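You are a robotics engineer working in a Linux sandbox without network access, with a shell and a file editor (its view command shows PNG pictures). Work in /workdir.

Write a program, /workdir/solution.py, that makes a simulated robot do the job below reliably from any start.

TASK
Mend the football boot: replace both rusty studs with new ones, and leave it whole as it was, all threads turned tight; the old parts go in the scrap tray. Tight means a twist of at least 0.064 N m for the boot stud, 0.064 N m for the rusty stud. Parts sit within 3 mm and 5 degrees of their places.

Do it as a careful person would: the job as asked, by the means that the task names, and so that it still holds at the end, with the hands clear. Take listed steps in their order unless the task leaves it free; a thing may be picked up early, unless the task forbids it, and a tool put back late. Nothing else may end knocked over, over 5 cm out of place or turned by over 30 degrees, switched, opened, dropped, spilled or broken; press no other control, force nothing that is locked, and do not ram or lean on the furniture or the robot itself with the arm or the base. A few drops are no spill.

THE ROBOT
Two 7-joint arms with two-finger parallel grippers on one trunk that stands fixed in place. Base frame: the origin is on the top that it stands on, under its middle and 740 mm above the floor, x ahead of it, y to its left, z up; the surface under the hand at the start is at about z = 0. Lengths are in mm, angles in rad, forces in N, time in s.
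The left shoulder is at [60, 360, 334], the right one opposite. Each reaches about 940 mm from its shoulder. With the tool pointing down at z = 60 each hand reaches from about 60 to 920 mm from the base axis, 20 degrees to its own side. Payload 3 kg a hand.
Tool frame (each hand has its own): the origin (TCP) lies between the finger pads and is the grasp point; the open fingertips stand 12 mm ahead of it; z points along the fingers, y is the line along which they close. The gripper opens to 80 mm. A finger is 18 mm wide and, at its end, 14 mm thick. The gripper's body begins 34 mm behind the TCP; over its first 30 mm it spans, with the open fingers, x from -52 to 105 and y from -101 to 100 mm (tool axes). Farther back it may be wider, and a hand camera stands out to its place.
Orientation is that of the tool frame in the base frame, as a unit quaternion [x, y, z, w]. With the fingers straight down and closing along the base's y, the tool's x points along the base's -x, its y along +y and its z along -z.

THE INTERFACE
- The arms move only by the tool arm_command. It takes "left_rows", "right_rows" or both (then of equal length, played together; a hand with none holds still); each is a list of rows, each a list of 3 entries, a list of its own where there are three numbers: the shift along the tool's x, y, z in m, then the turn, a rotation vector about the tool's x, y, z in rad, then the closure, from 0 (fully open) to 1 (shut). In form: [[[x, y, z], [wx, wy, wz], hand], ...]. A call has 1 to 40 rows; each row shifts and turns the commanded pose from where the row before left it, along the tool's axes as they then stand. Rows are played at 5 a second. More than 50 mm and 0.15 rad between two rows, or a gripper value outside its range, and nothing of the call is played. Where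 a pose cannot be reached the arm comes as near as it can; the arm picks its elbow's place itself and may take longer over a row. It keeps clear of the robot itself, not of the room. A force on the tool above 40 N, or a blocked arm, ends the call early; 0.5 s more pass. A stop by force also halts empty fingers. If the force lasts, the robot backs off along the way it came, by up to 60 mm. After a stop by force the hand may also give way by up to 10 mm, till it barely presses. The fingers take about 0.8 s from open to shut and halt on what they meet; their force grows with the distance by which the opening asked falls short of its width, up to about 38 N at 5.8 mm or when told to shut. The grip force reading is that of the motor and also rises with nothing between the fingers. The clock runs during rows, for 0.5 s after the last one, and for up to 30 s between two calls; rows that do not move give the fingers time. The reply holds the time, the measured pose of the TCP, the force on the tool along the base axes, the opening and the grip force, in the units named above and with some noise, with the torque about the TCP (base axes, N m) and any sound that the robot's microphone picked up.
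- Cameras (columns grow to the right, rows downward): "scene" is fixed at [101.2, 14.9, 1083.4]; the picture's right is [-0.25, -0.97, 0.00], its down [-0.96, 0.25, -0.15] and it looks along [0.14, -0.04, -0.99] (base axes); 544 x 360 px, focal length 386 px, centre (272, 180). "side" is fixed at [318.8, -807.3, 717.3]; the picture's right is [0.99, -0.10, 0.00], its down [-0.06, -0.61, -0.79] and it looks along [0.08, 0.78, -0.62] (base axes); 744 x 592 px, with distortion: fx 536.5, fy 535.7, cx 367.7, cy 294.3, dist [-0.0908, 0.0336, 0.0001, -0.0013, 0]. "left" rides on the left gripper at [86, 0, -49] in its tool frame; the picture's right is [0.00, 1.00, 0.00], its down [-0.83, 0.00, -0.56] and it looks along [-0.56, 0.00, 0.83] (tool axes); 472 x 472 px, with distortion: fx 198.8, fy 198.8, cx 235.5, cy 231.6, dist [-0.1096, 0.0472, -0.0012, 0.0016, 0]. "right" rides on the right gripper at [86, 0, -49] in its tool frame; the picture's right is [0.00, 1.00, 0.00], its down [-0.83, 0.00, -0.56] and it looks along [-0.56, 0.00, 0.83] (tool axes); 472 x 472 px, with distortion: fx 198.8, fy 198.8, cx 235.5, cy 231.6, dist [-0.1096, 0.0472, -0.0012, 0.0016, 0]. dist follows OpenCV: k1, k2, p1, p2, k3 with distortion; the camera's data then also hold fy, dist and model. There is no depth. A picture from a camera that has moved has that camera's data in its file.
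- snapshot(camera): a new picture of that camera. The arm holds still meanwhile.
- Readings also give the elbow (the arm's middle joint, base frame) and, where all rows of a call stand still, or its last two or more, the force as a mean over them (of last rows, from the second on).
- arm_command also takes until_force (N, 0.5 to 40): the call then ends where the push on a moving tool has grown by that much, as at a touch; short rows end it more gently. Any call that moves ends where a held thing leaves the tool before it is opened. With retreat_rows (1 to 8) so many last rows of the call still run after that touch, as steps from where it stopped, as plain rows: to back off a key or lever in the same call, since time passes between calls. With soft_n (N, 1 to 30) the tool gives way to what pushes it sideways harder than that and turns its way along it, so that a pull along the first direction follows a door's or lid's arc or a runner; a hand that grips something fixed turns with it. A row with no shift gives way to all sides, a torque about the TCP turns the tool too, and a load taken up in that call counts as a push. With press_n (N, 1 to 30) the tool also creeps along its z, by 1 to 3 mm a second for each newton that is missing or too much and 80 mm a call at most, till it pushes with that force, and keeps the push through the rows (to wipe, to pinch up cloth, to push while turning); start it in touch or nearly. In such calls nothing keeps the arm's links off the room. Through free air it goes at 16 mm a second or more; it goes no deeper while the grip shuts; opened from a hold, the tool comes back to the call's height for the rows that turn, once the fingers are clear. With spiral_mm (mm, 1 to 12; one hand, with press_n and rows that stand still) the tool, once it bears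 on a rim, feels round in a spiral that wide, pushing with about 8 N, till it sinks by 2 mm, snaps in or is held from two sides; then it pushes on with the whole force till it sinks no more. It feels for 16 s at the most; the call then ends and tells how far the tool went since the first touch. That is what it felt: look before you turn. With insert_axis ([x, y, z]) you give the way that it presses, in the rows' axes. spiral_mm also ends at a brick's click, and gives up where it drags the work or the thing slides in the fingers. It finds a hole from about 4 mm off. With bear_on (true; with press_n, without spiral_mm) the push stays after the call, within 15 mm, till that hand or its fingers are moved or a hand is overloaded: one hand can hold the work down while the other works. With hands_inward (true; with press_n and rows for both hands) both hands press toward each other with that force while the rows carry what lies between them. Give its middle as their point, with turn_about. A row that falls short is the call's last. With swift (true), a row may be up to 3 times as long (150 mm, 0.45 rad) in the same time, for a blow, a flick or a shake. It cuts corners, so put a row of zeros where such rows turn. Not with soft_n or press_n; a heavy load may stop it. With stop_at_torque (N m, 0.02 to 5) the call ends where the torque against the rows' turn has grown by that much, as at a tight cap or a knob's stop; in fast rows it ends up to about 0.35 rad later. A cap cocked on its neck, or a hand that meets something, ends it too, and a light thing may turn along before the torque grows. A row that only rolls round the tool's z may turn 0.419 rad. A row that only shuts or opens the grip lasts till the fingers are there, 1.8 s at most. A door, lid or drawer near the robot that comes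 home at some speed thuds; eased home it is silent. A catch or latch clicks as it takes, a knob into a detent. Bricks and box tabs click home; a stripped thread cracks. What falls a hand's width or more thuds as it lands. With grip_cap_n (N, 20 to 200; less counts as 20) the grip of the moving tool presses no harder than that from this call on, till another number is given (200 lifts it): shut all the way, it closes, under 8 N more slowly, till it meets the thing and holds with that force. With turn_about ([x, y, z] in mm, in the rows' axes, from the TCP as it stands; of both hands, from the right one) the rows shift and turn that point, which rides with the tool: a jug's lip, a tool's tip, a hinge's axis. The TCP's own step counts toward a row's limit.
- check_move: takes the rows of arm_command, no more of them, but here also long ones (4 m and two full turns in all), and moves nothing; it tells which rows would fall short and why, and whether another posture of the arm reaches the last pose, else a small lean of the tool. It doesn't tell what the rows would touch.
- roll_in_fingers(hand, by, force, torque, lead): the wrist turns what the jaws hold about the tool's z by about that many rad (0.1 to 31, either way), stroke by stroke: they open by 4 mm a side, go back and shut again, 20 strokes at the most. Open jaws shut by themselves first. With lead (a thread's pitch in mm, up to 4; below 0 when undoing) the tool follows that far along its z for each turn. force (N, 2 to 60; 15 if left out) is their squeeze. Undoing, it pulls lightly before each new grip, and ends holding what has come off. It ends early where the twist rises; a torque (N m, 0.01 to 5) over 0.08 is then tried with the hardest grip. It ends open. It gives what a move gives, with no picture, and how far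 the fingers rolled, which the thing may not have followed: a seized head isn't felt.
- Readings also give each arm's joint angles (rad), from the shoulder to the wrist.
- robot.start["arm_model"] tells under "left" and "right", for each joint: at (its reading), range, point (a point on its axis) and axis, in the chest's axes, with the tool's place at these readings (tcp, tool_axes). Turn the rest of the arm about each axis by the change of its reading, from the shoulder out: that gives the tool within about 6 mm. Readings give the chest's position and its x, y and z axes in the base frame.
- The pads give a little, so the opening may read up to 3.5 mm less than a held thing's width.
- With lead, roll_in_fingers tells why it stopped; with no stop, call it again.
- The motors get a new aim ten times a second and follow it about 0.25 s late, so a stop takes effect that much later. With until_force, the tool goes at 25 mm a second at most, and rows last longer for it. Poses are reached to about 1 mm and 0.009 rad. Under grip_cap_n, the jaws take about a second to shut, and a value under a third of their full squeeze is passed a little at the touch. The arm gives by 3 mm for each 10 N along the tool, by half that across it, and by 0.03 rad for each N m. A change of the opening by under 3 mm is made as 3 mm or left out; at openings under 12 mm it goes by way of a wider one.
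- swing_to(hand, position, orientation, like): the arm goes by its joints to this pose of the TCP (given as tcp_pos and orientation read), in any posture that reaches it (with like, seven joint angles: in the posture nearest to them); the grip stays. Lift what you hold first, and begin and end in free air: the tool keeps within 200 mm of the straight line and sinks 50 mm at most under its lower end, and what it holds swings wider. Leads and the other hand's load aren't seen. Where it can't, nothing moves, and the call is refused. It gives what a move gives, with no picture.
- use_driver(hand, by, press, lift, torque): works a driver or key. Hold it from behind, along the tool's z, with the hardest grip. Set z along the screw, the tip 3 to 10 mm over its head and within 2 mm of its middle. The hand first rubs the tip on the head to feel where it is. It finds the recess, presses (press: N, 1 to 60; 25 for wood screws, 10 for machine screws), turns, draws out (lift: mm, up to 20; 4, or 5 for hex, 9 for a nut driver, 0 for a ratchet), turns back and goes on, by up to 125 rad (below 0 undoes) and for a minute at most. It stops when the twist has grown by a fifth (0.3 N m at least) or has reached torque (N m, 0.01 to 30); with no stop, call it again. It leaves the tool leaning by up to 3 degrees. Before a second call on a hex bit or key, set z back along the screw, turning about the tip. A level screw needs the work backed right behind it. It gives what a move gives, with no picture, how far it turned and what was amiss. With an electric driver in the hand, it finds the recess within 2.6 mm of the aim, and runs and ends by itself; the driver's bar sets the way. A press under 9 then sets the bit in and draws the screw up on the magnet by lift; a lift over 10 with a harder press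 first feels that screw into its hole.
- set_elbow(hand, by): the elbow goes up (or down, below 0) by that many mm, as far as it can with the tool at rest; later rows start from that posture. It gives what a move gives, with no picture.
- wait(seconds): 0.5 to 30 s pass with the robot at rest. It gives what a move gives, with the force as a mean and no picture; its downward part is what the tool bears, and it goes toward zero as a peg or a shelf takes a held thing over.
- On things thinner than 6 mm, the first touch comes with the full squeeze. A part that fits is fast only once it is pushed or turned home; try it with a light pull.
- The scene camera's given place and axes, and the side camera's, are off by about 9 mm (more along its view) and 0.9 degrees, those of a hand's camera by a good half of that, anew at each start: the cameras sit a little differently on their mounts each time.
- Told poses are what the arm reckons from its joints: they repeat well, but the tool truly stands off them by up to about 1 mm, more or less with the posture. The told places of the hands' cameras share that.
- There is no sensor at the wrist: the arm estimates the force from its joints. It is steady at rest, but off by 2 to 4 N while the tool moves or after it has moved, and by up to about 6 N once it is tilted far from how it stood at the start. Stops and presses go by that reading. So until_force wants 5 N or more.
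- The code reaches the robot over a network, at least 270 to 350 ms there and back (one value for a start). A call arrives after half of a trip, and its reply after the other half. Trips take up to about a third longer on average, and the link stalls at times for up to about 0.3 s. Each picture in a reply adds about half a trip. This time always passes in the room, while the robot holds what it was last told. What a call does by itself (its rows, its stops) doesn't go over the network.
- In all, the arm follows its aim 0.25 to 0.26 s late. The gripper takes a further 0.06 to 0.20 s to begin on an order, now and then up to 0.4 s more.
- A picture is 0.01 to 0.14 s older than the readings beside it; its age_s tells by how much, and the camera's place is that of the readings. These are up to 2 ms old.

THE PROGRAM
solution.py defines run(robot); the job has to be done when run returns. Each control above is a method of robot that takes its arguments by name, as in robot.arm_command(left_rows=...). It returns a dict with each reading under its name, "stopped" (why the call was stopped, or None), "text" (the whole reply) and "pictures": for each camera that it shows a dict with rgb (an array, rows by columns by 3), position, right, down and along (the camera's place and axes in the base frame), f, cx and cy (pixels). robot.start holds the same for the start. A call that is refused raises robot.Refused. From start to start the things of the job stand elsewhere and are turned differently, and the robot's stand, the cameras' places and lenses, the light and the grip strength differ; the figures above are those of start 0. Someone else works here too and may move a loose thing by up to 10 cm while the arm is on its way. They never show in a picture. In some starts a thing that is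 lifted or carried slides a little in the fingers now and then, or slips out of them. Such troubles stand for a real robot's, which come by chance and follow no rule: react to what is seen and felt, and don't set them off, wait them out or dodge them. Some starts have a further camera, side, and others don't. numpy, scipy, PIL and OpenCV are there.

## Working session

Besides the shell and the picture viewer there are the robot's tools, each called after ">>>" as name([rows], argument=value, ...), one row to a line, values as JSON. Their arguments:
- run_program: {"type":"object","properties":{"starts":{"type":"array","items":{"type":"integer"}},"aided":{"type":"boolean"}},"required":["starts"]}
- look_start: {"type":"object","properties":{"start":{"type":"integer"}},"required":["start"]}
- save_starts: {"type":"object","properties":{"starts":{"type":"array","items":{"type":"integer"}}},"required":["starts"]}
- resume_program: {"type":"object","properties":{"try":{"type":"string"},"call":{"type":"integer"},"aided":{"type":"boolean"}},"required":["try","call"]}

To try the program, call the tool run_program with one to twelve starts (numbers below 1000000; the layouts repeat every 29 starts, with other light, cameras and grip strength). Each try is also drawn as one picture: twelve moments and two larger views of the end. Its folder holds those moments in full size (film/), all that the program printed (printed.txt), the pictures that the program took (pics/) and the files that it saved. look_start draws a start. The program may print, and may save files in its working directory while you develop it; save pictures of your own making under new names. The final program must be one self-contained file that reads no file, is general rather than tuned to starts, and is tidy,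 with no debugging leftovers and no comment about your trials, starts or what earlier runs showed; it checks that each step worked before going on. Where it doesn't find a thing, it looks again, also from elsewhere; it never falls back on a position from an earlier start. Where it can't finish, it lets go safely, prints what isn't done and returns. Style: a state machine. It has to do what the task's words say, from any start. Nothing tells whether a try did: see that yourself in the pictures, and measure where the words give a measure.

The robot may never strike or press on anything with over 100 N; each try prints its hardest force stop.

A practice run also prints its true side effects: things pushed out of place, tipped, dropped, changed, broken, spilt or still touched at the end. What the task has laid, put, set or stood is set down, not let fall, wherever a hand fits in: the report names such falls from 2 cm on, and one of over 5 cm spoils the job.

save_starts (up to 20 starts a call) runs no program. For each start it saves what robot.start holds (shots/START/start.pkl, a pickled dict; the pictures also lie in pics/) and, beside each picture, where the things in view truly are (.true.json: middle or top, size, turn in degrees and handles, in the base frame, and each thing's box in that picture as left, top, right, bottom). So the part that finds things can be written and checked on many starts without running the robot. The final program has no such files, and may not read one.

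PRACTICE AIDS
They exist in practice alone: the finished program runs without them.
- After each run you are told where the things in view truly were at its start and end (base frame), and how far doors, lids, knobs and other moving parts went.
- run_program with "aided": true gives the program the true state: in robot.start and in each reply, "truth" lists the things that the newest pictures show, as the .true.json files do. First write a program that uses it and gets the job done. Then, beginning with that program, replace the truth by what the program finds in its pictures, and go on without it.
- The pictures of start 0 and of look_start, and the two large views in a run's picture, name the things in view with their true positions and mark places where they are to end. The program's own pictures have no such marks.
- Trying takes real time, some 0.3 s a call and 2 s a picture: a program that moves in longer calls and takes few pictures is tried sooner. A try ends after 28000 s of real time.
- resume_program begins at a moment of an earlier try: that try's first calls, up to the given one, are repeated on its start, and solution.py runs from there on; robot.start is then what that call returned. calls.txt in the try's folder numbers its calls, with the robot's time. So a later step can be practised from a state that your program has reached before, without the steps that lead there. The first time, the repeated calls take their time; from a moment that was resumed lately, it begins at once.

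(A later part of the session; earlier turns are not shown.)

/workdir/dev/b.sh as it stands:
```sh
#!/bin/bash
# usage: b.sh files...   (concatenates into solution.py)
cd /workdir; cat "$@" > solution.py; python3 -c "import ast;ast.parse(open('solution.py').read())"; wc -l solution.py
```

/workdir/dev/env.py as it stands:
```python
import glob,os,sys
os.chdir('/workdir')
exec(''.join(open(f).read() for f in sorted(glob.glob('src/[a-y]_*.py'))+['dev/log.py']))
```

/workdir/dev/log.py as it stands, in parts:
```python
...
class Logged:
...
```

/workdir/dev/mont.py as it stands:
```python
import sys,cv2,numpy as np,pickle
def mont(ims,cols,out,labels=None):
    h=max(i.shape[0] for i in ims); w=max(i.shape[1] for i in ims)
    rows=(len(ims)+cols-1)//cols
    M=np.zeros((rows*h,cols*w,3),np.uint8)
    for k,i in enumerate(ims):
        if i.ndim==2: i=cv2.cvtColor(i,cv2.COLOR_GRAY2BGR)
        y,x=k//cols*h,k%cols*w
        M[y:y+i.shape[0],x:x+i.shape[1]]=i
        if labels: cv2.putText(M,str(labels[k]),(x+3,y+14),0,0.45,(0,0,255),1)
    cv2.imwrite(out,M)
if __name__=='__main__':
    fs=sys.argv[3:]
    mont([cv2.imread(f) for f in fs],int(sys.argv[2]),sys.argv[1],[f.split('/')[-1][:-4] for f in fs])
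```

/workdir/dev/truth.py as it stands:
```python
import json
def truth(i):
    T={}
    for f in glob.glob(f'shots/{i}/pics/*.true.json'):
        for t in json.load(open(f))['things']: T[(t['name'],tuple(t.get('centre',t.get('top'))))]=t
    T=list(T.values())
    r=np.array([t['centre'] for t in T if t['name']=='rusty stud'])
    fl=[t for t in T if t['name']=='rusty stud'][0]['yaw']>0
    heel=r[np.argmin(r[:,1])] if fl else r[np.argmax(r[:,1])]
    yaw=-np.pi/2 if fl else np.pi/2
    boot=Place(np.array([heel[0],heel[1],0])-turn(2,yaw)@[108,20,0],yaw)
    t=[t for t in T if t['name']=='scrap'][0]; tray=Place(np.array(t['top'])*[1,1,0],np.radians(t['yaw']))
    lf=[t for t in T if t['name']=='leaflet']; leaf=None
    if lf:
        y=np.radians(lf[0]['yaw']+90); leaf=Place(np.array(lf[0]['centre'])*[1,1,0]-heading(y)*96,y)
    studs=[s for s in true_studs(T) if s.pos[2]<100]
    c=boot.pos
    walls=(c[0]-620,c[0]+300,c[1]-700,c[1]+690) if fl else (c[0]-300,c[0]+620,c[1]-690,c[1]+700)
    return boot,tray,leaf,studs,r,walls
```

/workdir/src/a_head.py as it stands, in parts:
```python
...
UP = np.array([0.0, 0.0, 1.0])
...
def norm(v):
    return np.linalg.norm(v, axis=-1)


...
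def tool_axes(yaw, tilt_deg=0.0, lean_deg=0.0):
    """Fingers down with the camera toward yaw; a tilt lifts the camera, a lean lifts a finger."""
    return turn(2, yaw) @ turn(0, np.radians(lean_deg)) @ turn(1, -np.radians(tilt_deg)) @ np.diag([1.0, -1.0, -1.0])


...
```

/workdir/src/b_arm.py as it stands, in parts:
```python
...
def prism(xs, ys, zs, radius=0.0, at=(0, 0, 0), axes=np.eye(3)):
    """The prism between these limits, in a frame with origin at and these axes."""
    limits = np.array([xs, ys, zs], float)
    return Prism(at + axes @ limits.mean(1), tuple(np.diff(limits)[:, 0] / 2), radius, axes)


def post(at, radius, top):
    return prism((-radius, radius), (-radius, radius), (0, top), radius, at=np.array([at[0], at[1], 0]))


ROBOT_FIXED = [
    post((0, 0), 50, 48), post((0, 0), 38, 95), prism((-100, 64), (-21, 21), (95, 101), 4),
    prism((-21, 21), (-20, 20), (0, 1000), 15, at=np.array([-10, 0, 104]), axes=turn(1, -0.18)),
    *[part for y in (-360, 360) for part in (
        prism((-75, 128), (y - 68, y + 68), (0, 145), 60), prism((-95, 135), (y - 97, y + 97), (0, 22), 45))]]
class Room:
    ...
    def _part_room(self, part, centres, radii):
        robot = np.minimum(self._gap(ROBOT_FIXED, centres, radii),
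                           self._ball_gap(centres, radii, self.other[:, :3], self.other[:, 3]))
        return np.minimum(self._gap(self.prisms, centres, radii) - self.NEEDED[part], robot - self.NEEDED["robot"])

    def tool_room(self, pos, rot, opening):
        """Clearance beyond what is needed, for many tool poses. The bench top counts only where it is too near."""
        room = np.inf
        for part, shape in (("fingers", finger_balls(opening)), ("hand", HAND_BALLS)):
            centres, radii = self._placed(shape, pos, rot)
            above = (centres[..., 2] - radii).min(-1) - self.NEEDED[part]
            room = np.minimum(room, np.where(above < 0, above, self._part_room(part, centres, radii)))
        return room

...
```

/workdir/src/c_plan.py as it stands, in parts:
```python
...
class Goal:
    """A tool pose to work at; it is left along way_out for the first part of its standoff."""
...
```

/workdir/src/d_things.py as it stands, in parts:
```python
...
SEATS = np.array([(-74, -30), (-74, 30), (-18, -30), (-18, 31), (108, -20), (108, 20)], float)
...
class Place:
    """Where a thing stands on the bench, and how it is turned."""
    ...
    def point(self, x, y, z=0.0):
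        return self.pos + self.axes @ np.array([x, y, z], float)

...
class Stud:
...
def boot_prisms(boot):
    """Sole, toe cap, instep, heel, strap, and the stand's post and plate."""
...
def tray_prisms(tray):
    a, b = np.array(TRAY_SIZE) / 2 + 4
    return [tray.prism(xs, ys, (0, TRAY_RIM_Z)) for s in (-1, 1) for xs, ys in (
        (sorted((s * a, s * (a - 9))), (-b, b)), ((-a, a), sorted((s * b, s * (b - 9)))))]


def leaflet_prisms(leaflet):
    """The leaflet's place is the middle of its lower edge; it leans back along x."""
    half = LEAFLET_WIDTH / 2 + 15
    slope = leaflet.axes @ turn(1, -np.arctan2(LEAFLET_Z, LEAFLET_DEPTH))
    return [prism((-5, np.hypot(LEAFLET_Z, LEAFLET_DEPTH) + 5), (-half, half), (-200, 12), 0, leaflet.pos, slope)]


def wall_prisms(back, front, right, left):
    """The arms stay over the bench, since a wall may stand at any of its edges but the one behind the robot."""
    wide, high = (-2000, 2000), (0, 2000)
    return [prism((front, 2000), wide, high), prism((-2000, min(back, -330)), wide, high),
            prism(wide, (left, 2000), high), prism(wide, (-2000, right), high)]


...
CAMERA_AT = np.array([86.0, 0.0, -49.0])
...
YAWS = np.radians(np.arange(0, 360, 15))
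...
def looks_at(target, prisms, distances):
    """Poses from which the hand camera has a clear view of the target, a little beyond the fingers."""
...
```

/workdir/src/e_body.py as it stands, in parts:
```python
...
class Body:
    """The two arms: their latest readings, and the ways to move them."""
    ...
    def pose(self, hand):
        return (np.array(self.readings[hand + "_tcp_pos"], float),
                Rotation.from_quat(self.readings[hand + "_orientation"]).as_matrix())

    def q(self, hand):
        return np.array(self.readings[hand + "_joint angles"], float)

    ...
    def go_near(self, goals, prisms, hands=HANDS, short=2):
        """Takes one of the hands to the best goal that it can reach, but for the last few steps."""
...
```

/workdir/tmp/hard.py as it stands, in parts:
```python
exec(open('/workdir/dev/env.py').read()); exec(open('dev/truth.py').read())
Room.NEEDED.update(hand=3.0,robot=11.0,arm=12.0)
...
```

View /workdir/tmp/m.png

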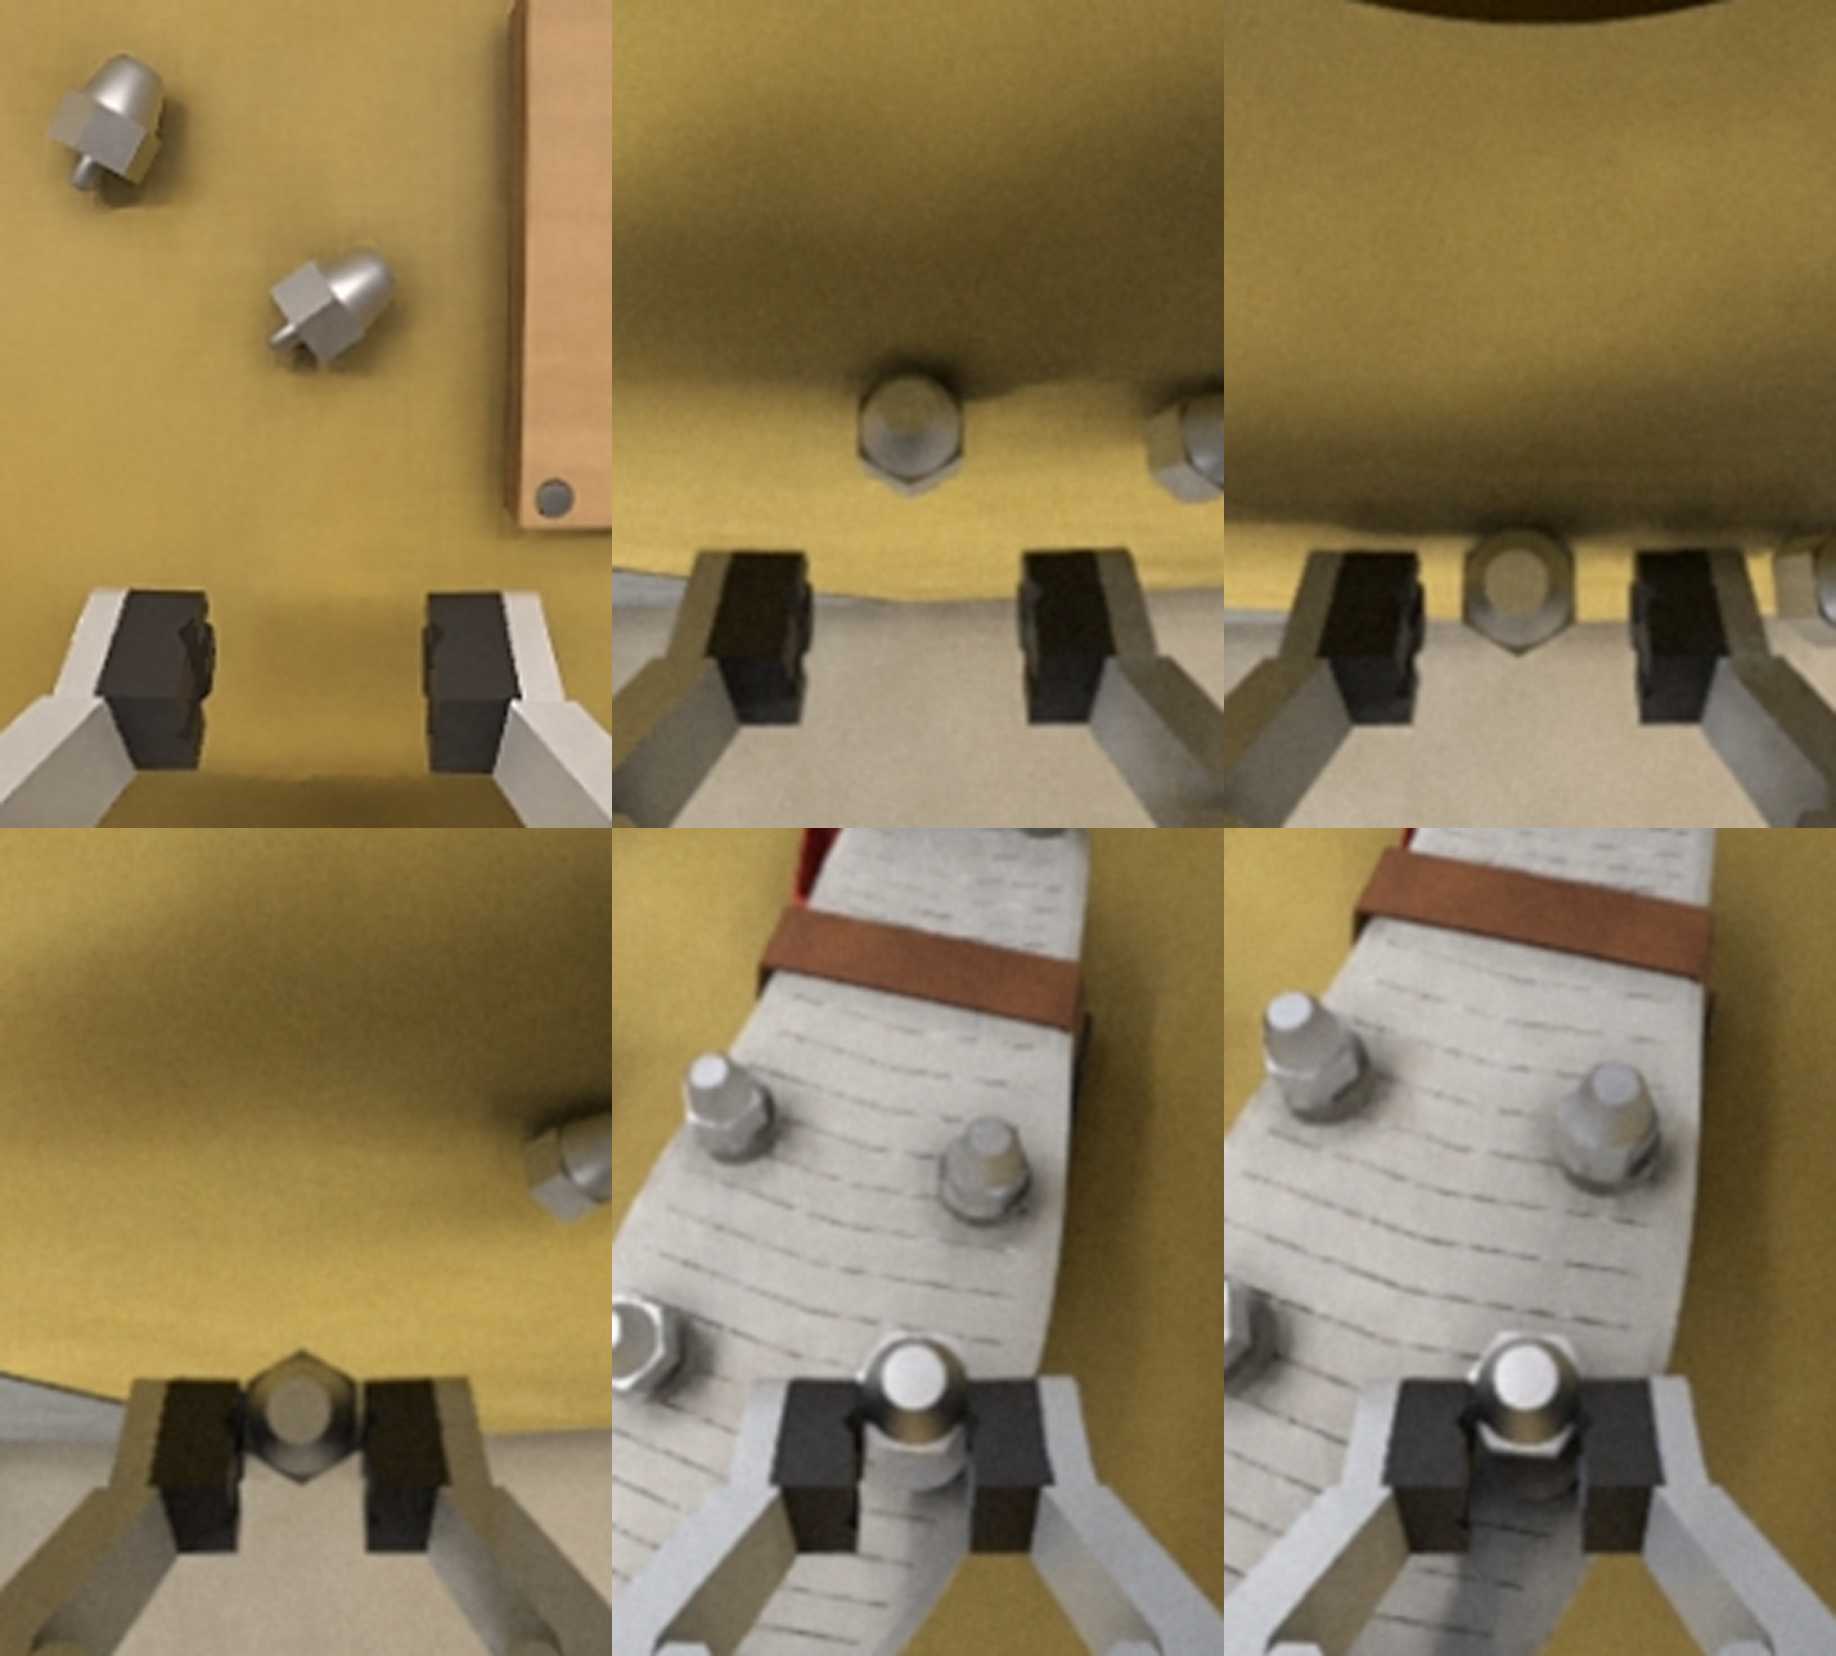

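```bash
cd /workdir; python3 - <<'E'
s=open('src/b_arm.py').read()
s=s.replace("room = np.minimum(room, np.where(above < 0, above, self._part_room(part, centres, radii)))","room = np.minimum.reduce([room, np.where(above < 0, above, np.inf), self._part_room(part, centres, radii)])")
s=s.replace("        room = np.inf\n        for part","        room = np.full(len(pos), np.inf)\n        for part")
open('src/b_arm.py','w').write(s)
E
cat > tmp/mk.py <<'E'
exec(open('/workdir/dev/env.py').read()); exec(open('dev/truth.py').read())
out={}
for i in range(29):
    boot,tray,leaf,studs,r,walls=truth(i)
    out[i]=dict(boot=[*boot.pos[:2].round(1).tolist(),float(boot.yaw)],tray=[*tray.pos[:2].tolist(),float(tray.yaw)],leaf=None if leaf is None else [*leaf.pos[:2].round().tolist(),float(leaf.yaw)],
      studs=[(s.pos.round(2).tolist(),s.rot.round(4).tolist()) for s in studs],walls=[float(w) for w in walls])
open('dev/layouts.py','w').write('\nLAYOUTS='+repr(out)+'''
def layout_of(truth):
    best=None
    for i,L in LAYOUTS.items():
        pts=[np.array(s[0])+np.array(s[1])[:,2]*6.5 for s in L['studs']]+[np.array([*L['tray'][:2],4])]
        n=sum(any(norm(np.array(t.get('centre',t.get('top')))-p)<3 for t in truth) for p in pts)
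        if best is None or n>best[0]: best=(n,i)
    return best[1]
def layout(i):
    L=LAYOUTS[i]; P=lambda v: None if v is None else Place(np.array([v[0],v[1],0.]),v[2])
    return P(L['boot']),P(L['tray']),P(L['leaf']),[Stud(np.array(p),np.array(R)) for p,R in L['studs']],L['walls']
''')
E
python3 tmp/mk.py
cat > dev/e15.py <<'E'
def view_goals(x,y,z):
    return [Goal(np.array([x,y,z],float)-tool_axes(yaw,34)@CAMERA_AT,tool_axes(yaw,34),abs(yaw-np.pi)*.5,opening=80.,standoff=0) for yaw in YAWS[6:19:2]]
def run(robot):
    robot=Logged(robot); b=Body(robot); robot.quiet=True
    i=layout_of(robot.truth); boot,tray,leaf,studs,walls=layout(i); print('layout',i,b.q('left'),b.q('right'),b.pose('left')[0],b.pose('right')[0])
    unknown=[prism((170,2000),(-2000,2000),(0,265))]+wall_prisms(-330,760,-700,700)
    tags={}
    def snap(h,tag):
        robot.snapshot(camera=h); tags[robot.n]=tag; pickle.dump((i,tags),open('tags.pkl','wb'))
    for h,sg in(('right',-1),('left',1)):
        for k,(x,y) in enumerate(((340,260),(170,100),(450,60))):
            try: b.go_near(view_goals(x,sg*y,420),unknown,[h],short=0); snap(h,'survey%d'%k)
            except Trouble as e: print('survey',h,k,e)
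    pr=boot_prisms(boot)+tray_prisms(tray)+(leaflet_prisms(leaf) if leaf else [])+wall_prisms(*walls)+[post(boot.point(*x),10,163) for x in SEATS]
    pr2=pr+[prism((-2000,2000),(-2000,2000),(0,20))]
    for k,s in enumerate(studs):
        try: h,a=b.go_near(looks_at(s.middle+np.random.normal(0,4,3)*[1,1,0],pr+ROBOT_FIXED,(140,180,230,290)),pr2,short=0); snap(h,'stud%d'%k)
        except Trouble as e: print('stud',k,e)
    for k in (0,5):
        t=boot.point(*SEATS[k],152)
        try: h,a=b.go_near(looks_at(t+UP*15,pr+ROBOT_FIXED,(130,170)),pr,short=0); snap(h,'seat%d'%k)
        except Trouble as e: print('seat',k,e)
E
dev/b.sh src/[a-e]_*.py dev/log.py dev/layouts.py dev/e15.py
```

```text
775 solution.py
```

>>> run_program(starts=[29,30,31,32,34,35], aided=true)

```text
start 29: the program ran to its end; ended at 55 s after 38 calls; force stops 0; side effects: none; picture: runs/019_start29/film.png
truly, at the start (base frame, mm): boot stud middle [266.0, 108.0, 150.0], turned -90.0 degrees; boot stud middle [307.0, -391.0, 8.0], turned -118.0 degrees; boot stud middle [276.0, -18.0, 150.0], turned -90.0 degrees; boot stud middle [215.0, -18.0, 150.0], turned -90.0 degrees; boot stud middle [339.0, -352.0, 8.0], turned -144.0 degrees; boot stud middle [216.0, -74.0, 150.0], turned -90.0 degrees; rusty stud middle [226.0, 108.0, 150.0], turned -90.0 degrees; rusty stud middle [276.0, -74.0, 150.0], turned -90.0 degrees; scrap top [201.0, 206.0, 4.0], turned -167.0 degrees; leaflet middle [651.0, -12.0, 133.0], turned -90.0 degrees
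truly, at the end (base frame, mm): boot stud middle [266.0, 108.0, 150.0], turned -90.0 degrees; boot stud middle [307.0, -391.0, 8.0], turned -118.0 degrees; boot stud middle [276.0, -18.0, 150.0], turned -90.0 degrees; boot stud middle [215.0, -18.0, 150.0], turned -90.0 degrees; boot stud middle [339.0, -352.0, 8.0], turned -144.0 degrees; boot stud middle [216.0, -74.0, 150.0], turned -90.0 degrees; rusty stud middle [226.0, 108.0, 150.0], turned -90.0 degrees; rusty stud middle [276.0, -74.0, 150.0], turned -90.0 degrees; scrap top [201.0, 206.0, 4.0], turned -167.0 degrees; scrap tray middle [201.0, 206.0, 14.0], turned -167.0 degrees; leaflet middle [651.0, -12.0, 133.0], turned -90.0 degrees
layout 0 [ 0.18  0.17  0.09  1.77 -0.02  1.21  0.28] [ 0.12 -0.28  0.19  2.15  0.06  1.27  0.28] [647.9 198.8 365.7] [ 506.6 -207.3  417.7]
[3] snap right
[6] snap right
[9] snap right
[13] snap left
[16] snap left
[19] snap left
[25] snap right
[28] snap right
[35] snap left
[38] snap left

start 30: the program ran to its end; ended at 49 s after 34 calls; force stops 0; side effects: none; picture: runs/019_start30/film.png
truly, at the start (base frame, mm): boot stud middle [216.0, 158.0, 150.0], turned -90.0 degrees; boot stud middle [152.0, -180.0, 8.0], turned 86.0 degrees; boot stud middle [226.0, 32.0, 150.0], turned -90.0 degrees; boot stud middle [165.0, 32.0, 150.0], turned -90.0 degrees; boot stud middle [117.0, -65.0, 8.0], turned -156.0 degrees; boot stud middle [166.0, -24.0, 150.0], turned -90.0 degrees; rusty stud middle [176.0, 158.0, 150.0], turned -90.0 degrees; rusty stud middle [226.0, -24.0, 150.0], turned -90.0 degrees; scrap top [265.0, 351.0, 4.0], turned -85.0 degrees; leaflet middle [492.0, -68.0, 133.0], turned -86.0 degrees; scrap tray middle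 [265.0, 351.0, 14.0], turned -85.0 degrees
truly, at the end (base frame, mm): boot stud middle [216.0, 158.0, 150.0], turned -90.0 degrees; boot stud middle [152.0, -180.0, 8.0], turned 86.0 degrees; boot stud middle [226.0, 32.0, 150.0], turned -90.0 degrees; boot stud middle [165.0, 32.0, 150.0], turned -90.0 degrees; boot stud middle [117.0, -65.0, 8.0], turned -156.0 degrees; boot stud middle [166.0, -24.0, 150.0], turned -90.0 degrees; rusty stud middle [176.0, 158.0, 150.0], turned -90.0 degrees; rusty stud middle [226.0, -24.0, 150.0], turned -90.0 degrees; scrap top [265.0, 351.0, 4.0], turned -85.0 degrees; scrap tray middle [265.0, 351.0, 14.0], turned -85.0 degrees; leaflet middle [492.0, -68.0, 133.0], turned -86.0 degrees
layout 1 [-0.18 -0.43 -0.03  2.38 -0.01  1.2  -0.21] [ 0.51  0.12  0.08  1.76 -0.01  1.27  0.6 ] [469.  449.9 384.8] [556.8 -27.9 396.4]
[3] snap right
[6] snap right
[9] snap right
[13] snap left
[16] snap left
[19] snap left
[23] snap left
[27] snap left
[31] snap left
[34] snap left

start 31: the program ran to its end; ended at 59 s after 32 calls; force stops 0; side effects: none; picture: runs/019_start31/film.png
truly, at the start (base frame, mm): boot stud middle [266.0, 308.0, 150.0], turned -90.0 degrees; boot stud middle [149.0, 166.0, 8.0], turned -177.0 degrees; boot stud middle [276.0, 182.0, 150.0], turned -90.0 degrees; boot stud middle [215.0, 182.0, 150.0], turned -90.0 degrees; boot stud middle [165.0, 123.0, 8.0], turned 46.0 degrees; boot stud middle [216.0, 126.0, 150.0], turned -90.0 degrees; rusty stud middle [226.0, 308.0, 150.0], turned -90.0 degrees; rusty stud middle [276.0, 126.0, 150.0], turned -90.0 degrees; scrap top [369.0, 430.0, 4.0], turned -73.0 degrees; scrap tray middle [369.0, 430.0, 14.0], turned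 -73.0 degrees; leaflet middle [592.0, 144.0, 133.0], turned -89.0 degrees
truly, at the end (base frame, mm): boot stud middle [266.0, 308.0, 150.0], turned -90.0 degrees; boot stud middle [149.0, 166.0, 8.0], turned -177.0 degrees; boot stud middle [276.0, 182.0, 150.0], turned -90.0 degrees; boot stud middle [215.0, 182.0, 150.0], turned -90.0 degrees; boot stud middle [165.0, 123.0, 8.0], turned 46.0 degrees; boot stud middle [216.0, 126.0, 150.0], turned -90.0 degrees; rusty stud middle [226.0, 308.0, 150.0], turned -90.0 degrees; rusty stud middle [276.0, 126.0, 150.0], turned -90.0 degrees; scrap top [369.0, 430.0, 4.0], turned -73.0 degrees; scrap tray middle [369.0, 430.0, 14.0], turned -73.0 degrees; leaflet middle [592.0, 144.0, 133.0], turned -89.0 degrees
layout 2 [-0.33 -0.47 -0.06  2.45 -0.03  1.16 -0.36] [ 0.58  0.21  0.09  1.51 -0.02  1.42  0.67] [434.1 512.9 369.4] [557.3  22.7 441.7]
[3] snap right
[6] snap right
[9] snap right
[13] snap left
[16] snap left
[19] snap left
stud 0 there is no way to get there
stud 1 there is no way to get there
[26] snap left
[32] snap right

start 32: the program ran to its end; ended at 59 s after 39 calls; force stops 0; side effects: none; picture: runs/019_start32/film.png
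truly, at the start (base frame, mm): boot stud middle [266.0, 8.0, 150.0], turned -90.0 degrees; boot stud middle [186.0, -232.0, 8.0], turned 66.0 degrees; boot stud middle [276.0, -118.0, 150.0], turned -90.0 degrees; boot stud middle [215.0, -118.0, 150.0], turned -90.0 degrees; boot stud middle [367.0, -163.0, 8.0], turned -52.0 degrees; boot stud middle [216.0, -174.0, 150.0], turned -90.0 degrees; rusty stud middle [226.0, 8.0, 150.0], turned -90.0 degrees; rusty stud middle [276.0, -174.0, 150.0], turned -90.0 degrees; scrap top [278.0, 187.0, 4.0], turned -57.0 degrees; leaflet middle [605.0, -228.0, 133.0], turned -108.0 degrees
truly, at the end (base frame, mm): boot stud middle [266.0, 8.0, 150.0], turned -90.0 degrees; boot stud middle [186.0, -232.0, 8.0], turned 66.0 degrees; boot stud middle [276.0, -118.0, 150.0], turned -90.0 degrees; boot stud middle [215.0, -118.0, 150.0], turned -90.0 degrees; boot stud middle [367.0, -163.0, 8.0], turned -52.0 degrees; boot stud middle [216.0, -174.0, 150.0], turned -90.0 degrees; rusty stud middle [226.0, 8.0, 150.0], turned -90.0 degrees; rusty stud middle [276.0, -174.0, 150.0], turned -90.0 degrees; scrap top [278.0, 187.0, 4.0], turned -57.0 degrees; scrap tray middle [278.0, 187.0, 14.0], turned -57.0 degrees
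layout 3 [ 0.28 -0.15  0.09  2.06  0.02  1.24  0.37] [-0.02 -0.34  0.01  2.31 -0.    1.18 -0.01] [534.4 169.5 404.5] [ 506.5 -365.4  380.2]
[3] snap right
[7] snap right
[11] snap right
[15] snap left
[18] snap left
[21] snap left
[26] snap left
[33] snap right
[36] snap right
[39] snap right

start 34: the program ran to its end; ended at 57 s after 36 calls; force stops 0; side effects: none; picture: runs/019_start34/film.png
truly, at the start (base frame, mm): boot stud middle [266.0, 108.0, 150.0], turned -90.0 degrees; boot stud middle [125.0, -35.0, 8.0], turned -9.0 degrees; boot stud middle [276.0, -18.0, 150.0], turned -90.0 degrees; boot stud middle [215.0, -18.0, 150.0], turned -90.0 degrees; boot stud middle [138.0, -112.0, 8.0], turned 34.0 degrees; boot stud middle [216.0, -74.0, 150.0], turned -90.0 degrees; rusty stud middle [226.0, 108.0, 150.0], turned -90.0 degrees; rusty stud middle [276.0, -74.0, 150.0], turned -90.0 degrees; scrap top [248.0, 274.0, 4.0], turned -76.0 degrees; leaflet middle [568.0, 136.0, 133.0], turned -104.0 degrees
truly, at the end (base frame, mm): boot stud middle [266.0, 108.0, 150.0], turned -90.0 degrees; boot stud middle [125.0, -35.0, 8.0], turned -9.0 degrees; boot stud middle [276.0, -18.0, 150.0], turned -90.0 degrees; boot stud middle [215.0, -18.0, 150.0], turned -90.0 degrees; boot stud middle [138.0, -112.0, 8.0], turned 34.0 degrees; boot stud middle [216.0, -74.0, 150.0], turned -90.0 degrees; rusty stud middle [226.0, 108.0, 150.0], turned -90.0 degrees; rusty stud middle [276.0, -74.0, 150.0], turned -90.0 degrees; scrap top [248.0, 274.0, 4.0], turned -76.0 degrees; scrap tray middle [248.0, 274.0, 14.0], turned -76.0 degrees; leaflet middle [568.0, 136.0, 133.0], turned -104.0 degrees
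layout 5 [ 0.1  -0.19  0.05  2.06  0.01  1.27  0.15] [ 0.42 -0.14  0.09  1.96  0.01  1.33  0.51] [554.6 282.6 416.6] [ 508.  -101.   437.7]
[3] snap right
[6] snap right
[9] snap right
[13] snap left
[16] snap left
[19] snap left
[25] snap left
[29] snap left
[33] snap left
[36] snap left

start 35: the program ran to its end; ended at 66 s after 42 calls; force stops 0; side effects: none; picture: runs/019_start35/film.png
truly, at the start (base frame, mm): boot stud middle [216.0, 108.0, 150.0], turned -90.0 degrees; boot stud middle [247.0, 81.0, 20.0], turned 53.0 degrees; boot stud middle [226.0, -18.0, 150.0], turned -90.0 degrees; boot stud middle [165.0, -18.0, 150.0], turned -90.0 degrees; boot stud middle [364.0, -266.0, 8.0], turned 151.0 degrees; boot stud middle [166.0, -74.0, 150.0], turned -90.0 degrees; rusty stud middle [176.0, 108.0, 150.0], turned -90.0 degrees; rusty stud middle [226.0, -74.0, 150.0], turned -90.0 degrees; scrap top [350.0, 258.0, 4.0], turned -89.0 degrees; leaflet middle [528.0, 91.0, 133.0], turned -93.0 degrees
truly, at the end (base frame, mm): boot stud middle [216.0, 108.0, 150.0], turned -90.0 degrees; boot stud middle [247.0, 81.0, 20.0], turned 53.0 degrees; boot stud middle [226.0, -18.0, 150.0], turned -90.0 degrees; boot stud middle [165.0, -18.0, 150.0], turned -90.0 degrees; boot stud middle [364.0, -266.0, 8.0], turned 151.0 degrees; boot stud middle [166.0, -74.0, 150.0], turned -90.0 degrees; rusty stud middle [176.0, 108.0, 150.0], turned -90.0 degrees; rusty stud middle [226.0, -74.0, 150.0], turned -90.0 degrees; scrap top [350.0, 258.0, 4.0], turned -89.0 degrees; scrap tray middle [350.0, 258.0, 14.0], turned -89.0 degrees; leaflet middle [528.0, 91.0, 133.0], turned -93.0 degrees
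layout 6 [ 0.02 -0.12 -0.02  2.05 -0.    1.21  0.01] [ 0.23  0.15  0.08  1.83 -0.01  1.16  0.32] [581.9 359.2 393. ] [ 632.9 -176.8  350.8]
[3] snap right
[7] snap right
[11] snap right
[15] snap left
[18] snap left
[21] snap left
[26] snap left
[33] snap right
[39] snap left
[42] snap left
```

```bash
cd /workdir; python3 dev/mont.py tmp/m.png 4 $(ls runs/019_start35/pics/*.png | grep -v 000_) runs/019_start34/pics/*2[5-9]_left.png runs/019_start34/pics/*3[0-2]_left.png
```

```text
[ WARN:0@0.078] global loadsave.cpp:275 findDecoder imread_('runs/019_start34/pics/*2[5-9]_left.png'): can't open/read file: check file path/integrity
Traceback (most recent call last):
  File "/workdir/dev/mont.py", line 14, in <module>
    mont([cv2.imread(f) for f in fs],int(sys.argv[2]),sys.argv[1],[f.split('/')[-1][:-4] for f in fs])
    ~~~~^^^^^^^^^^^^^^^^^^^^^^^^^^^^^^^^^^^^^^^^^^^^^^^^^^^^^^^^^^^^^^^^^^^^^^^^^^^^^^^^^^^^^^^^^^^^^^
  File "/workdir/dev/mont.py", line 3, in mont
    h=max(i.shape[0] for i in ims); w=max(i.shape[1] for i in ims)
  File "/workdir/dev/mont.py", line 3, in <genexpr>
    h=max(i.shape[0] for i in ims); w=max(i.shape[1] for i in ims)
          ^^^^^^^
AttributeError: 'NoneType' object has no attribute 'shape'
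```

View /workdir/tmp/m.png

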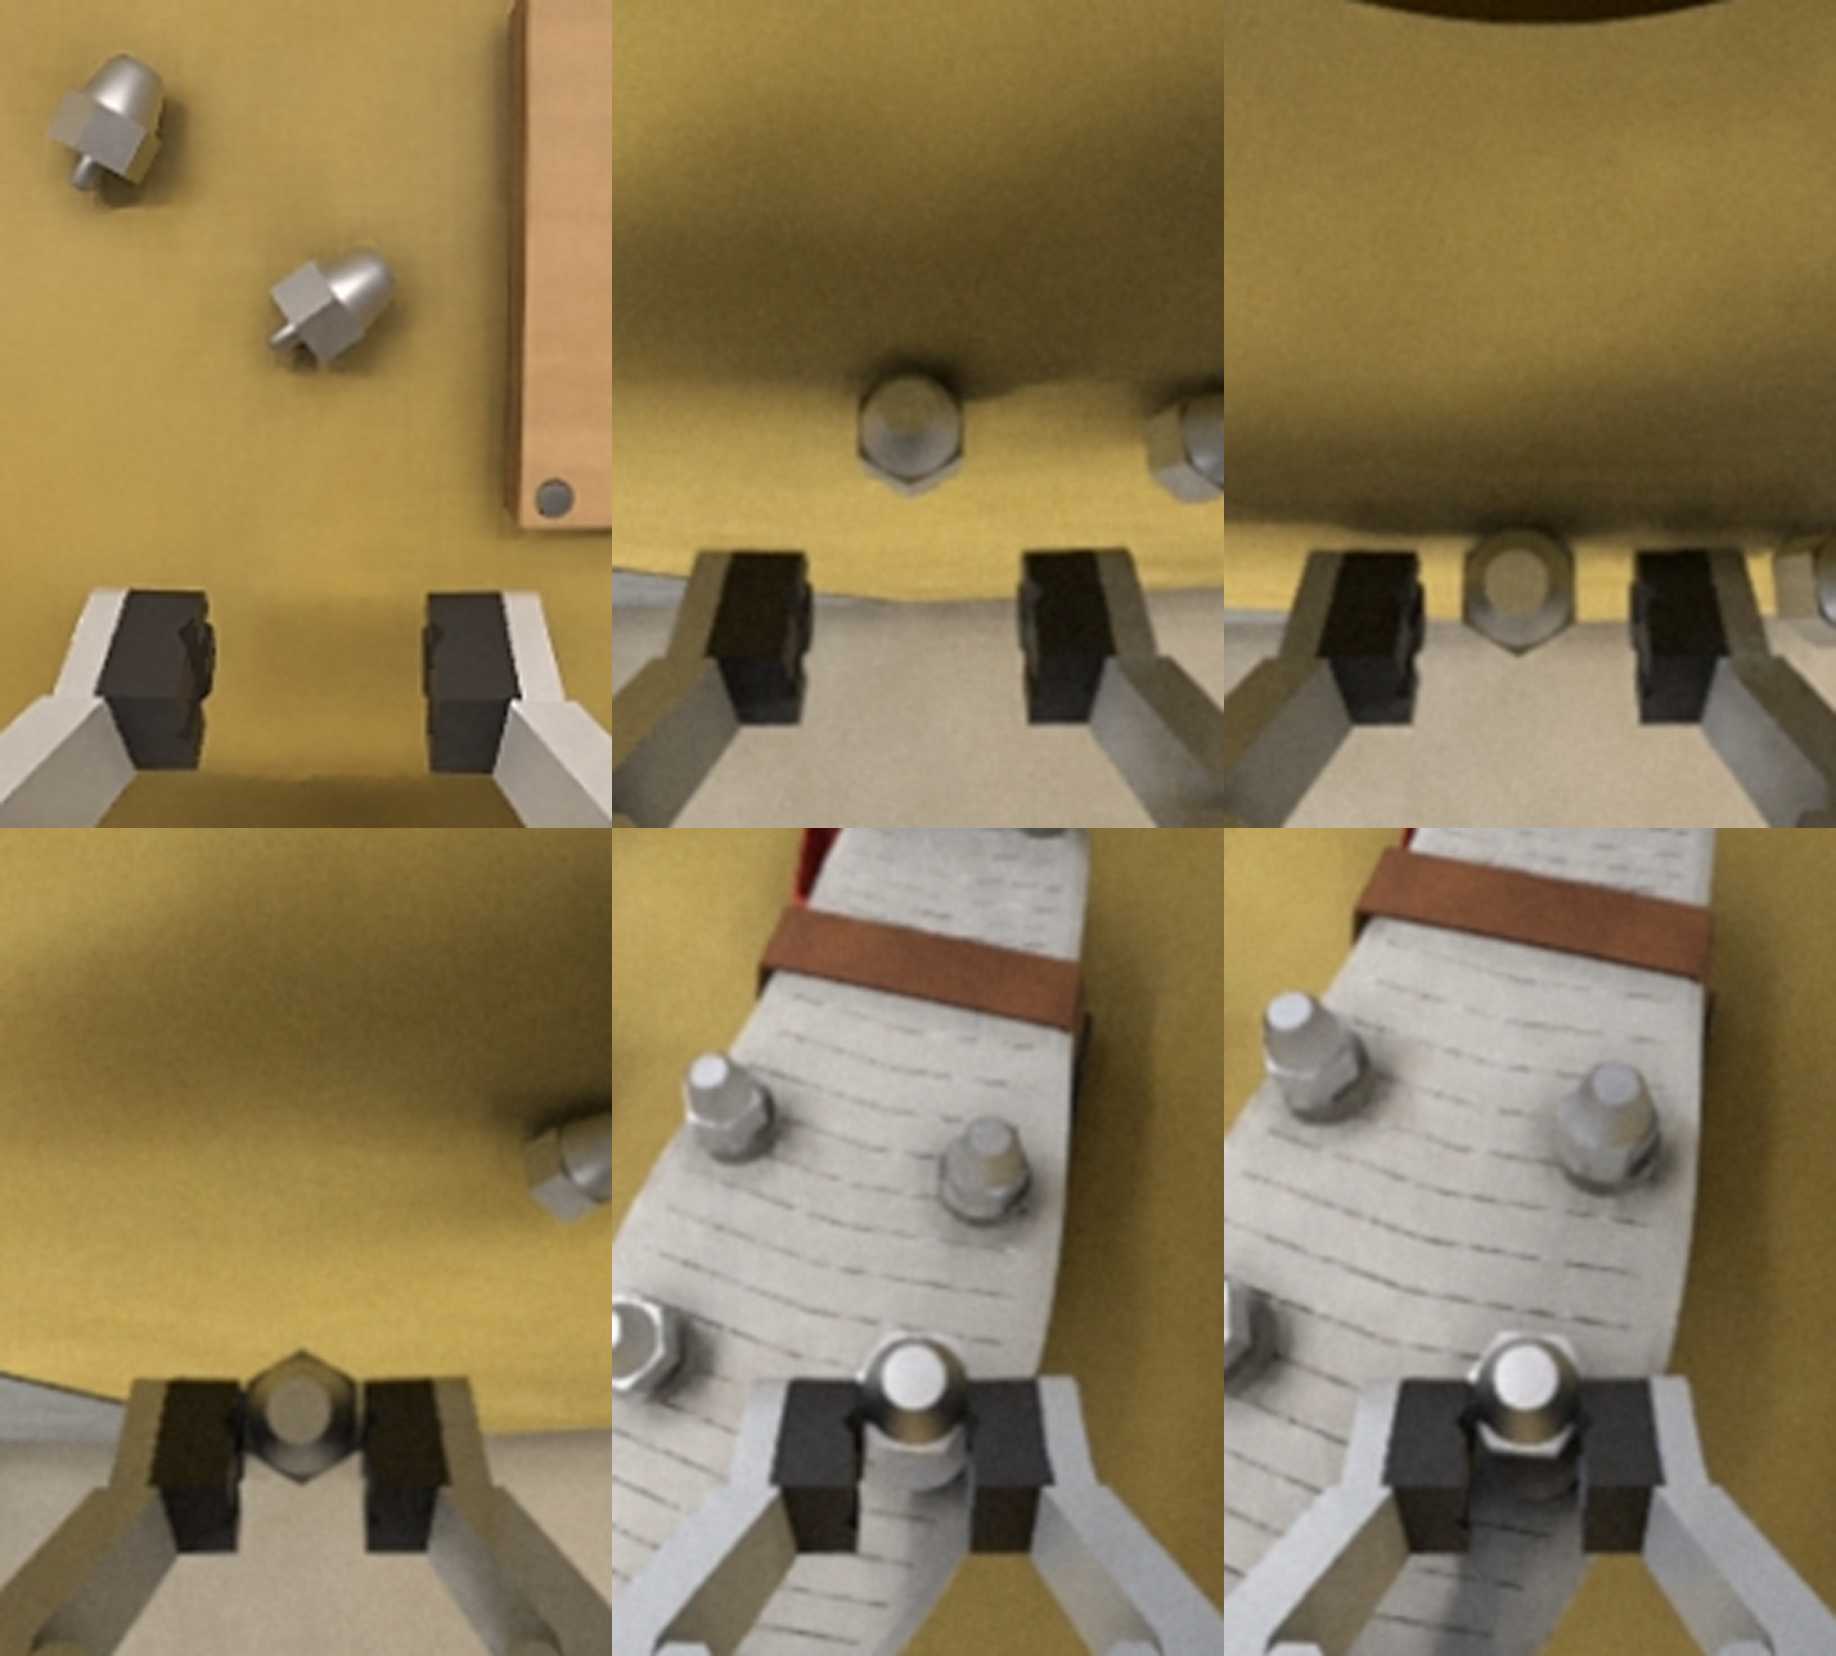

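```bash
cd /workdir; python3 dev/mont.py tmp/m.png 4 $(ls runs/019_start35/pics/*.png | grep -v 000_) $(ls runs/019_start34/pics/*.png | grep -v 000_ | sed -n 7,8p)
```

```text
(no output)
```

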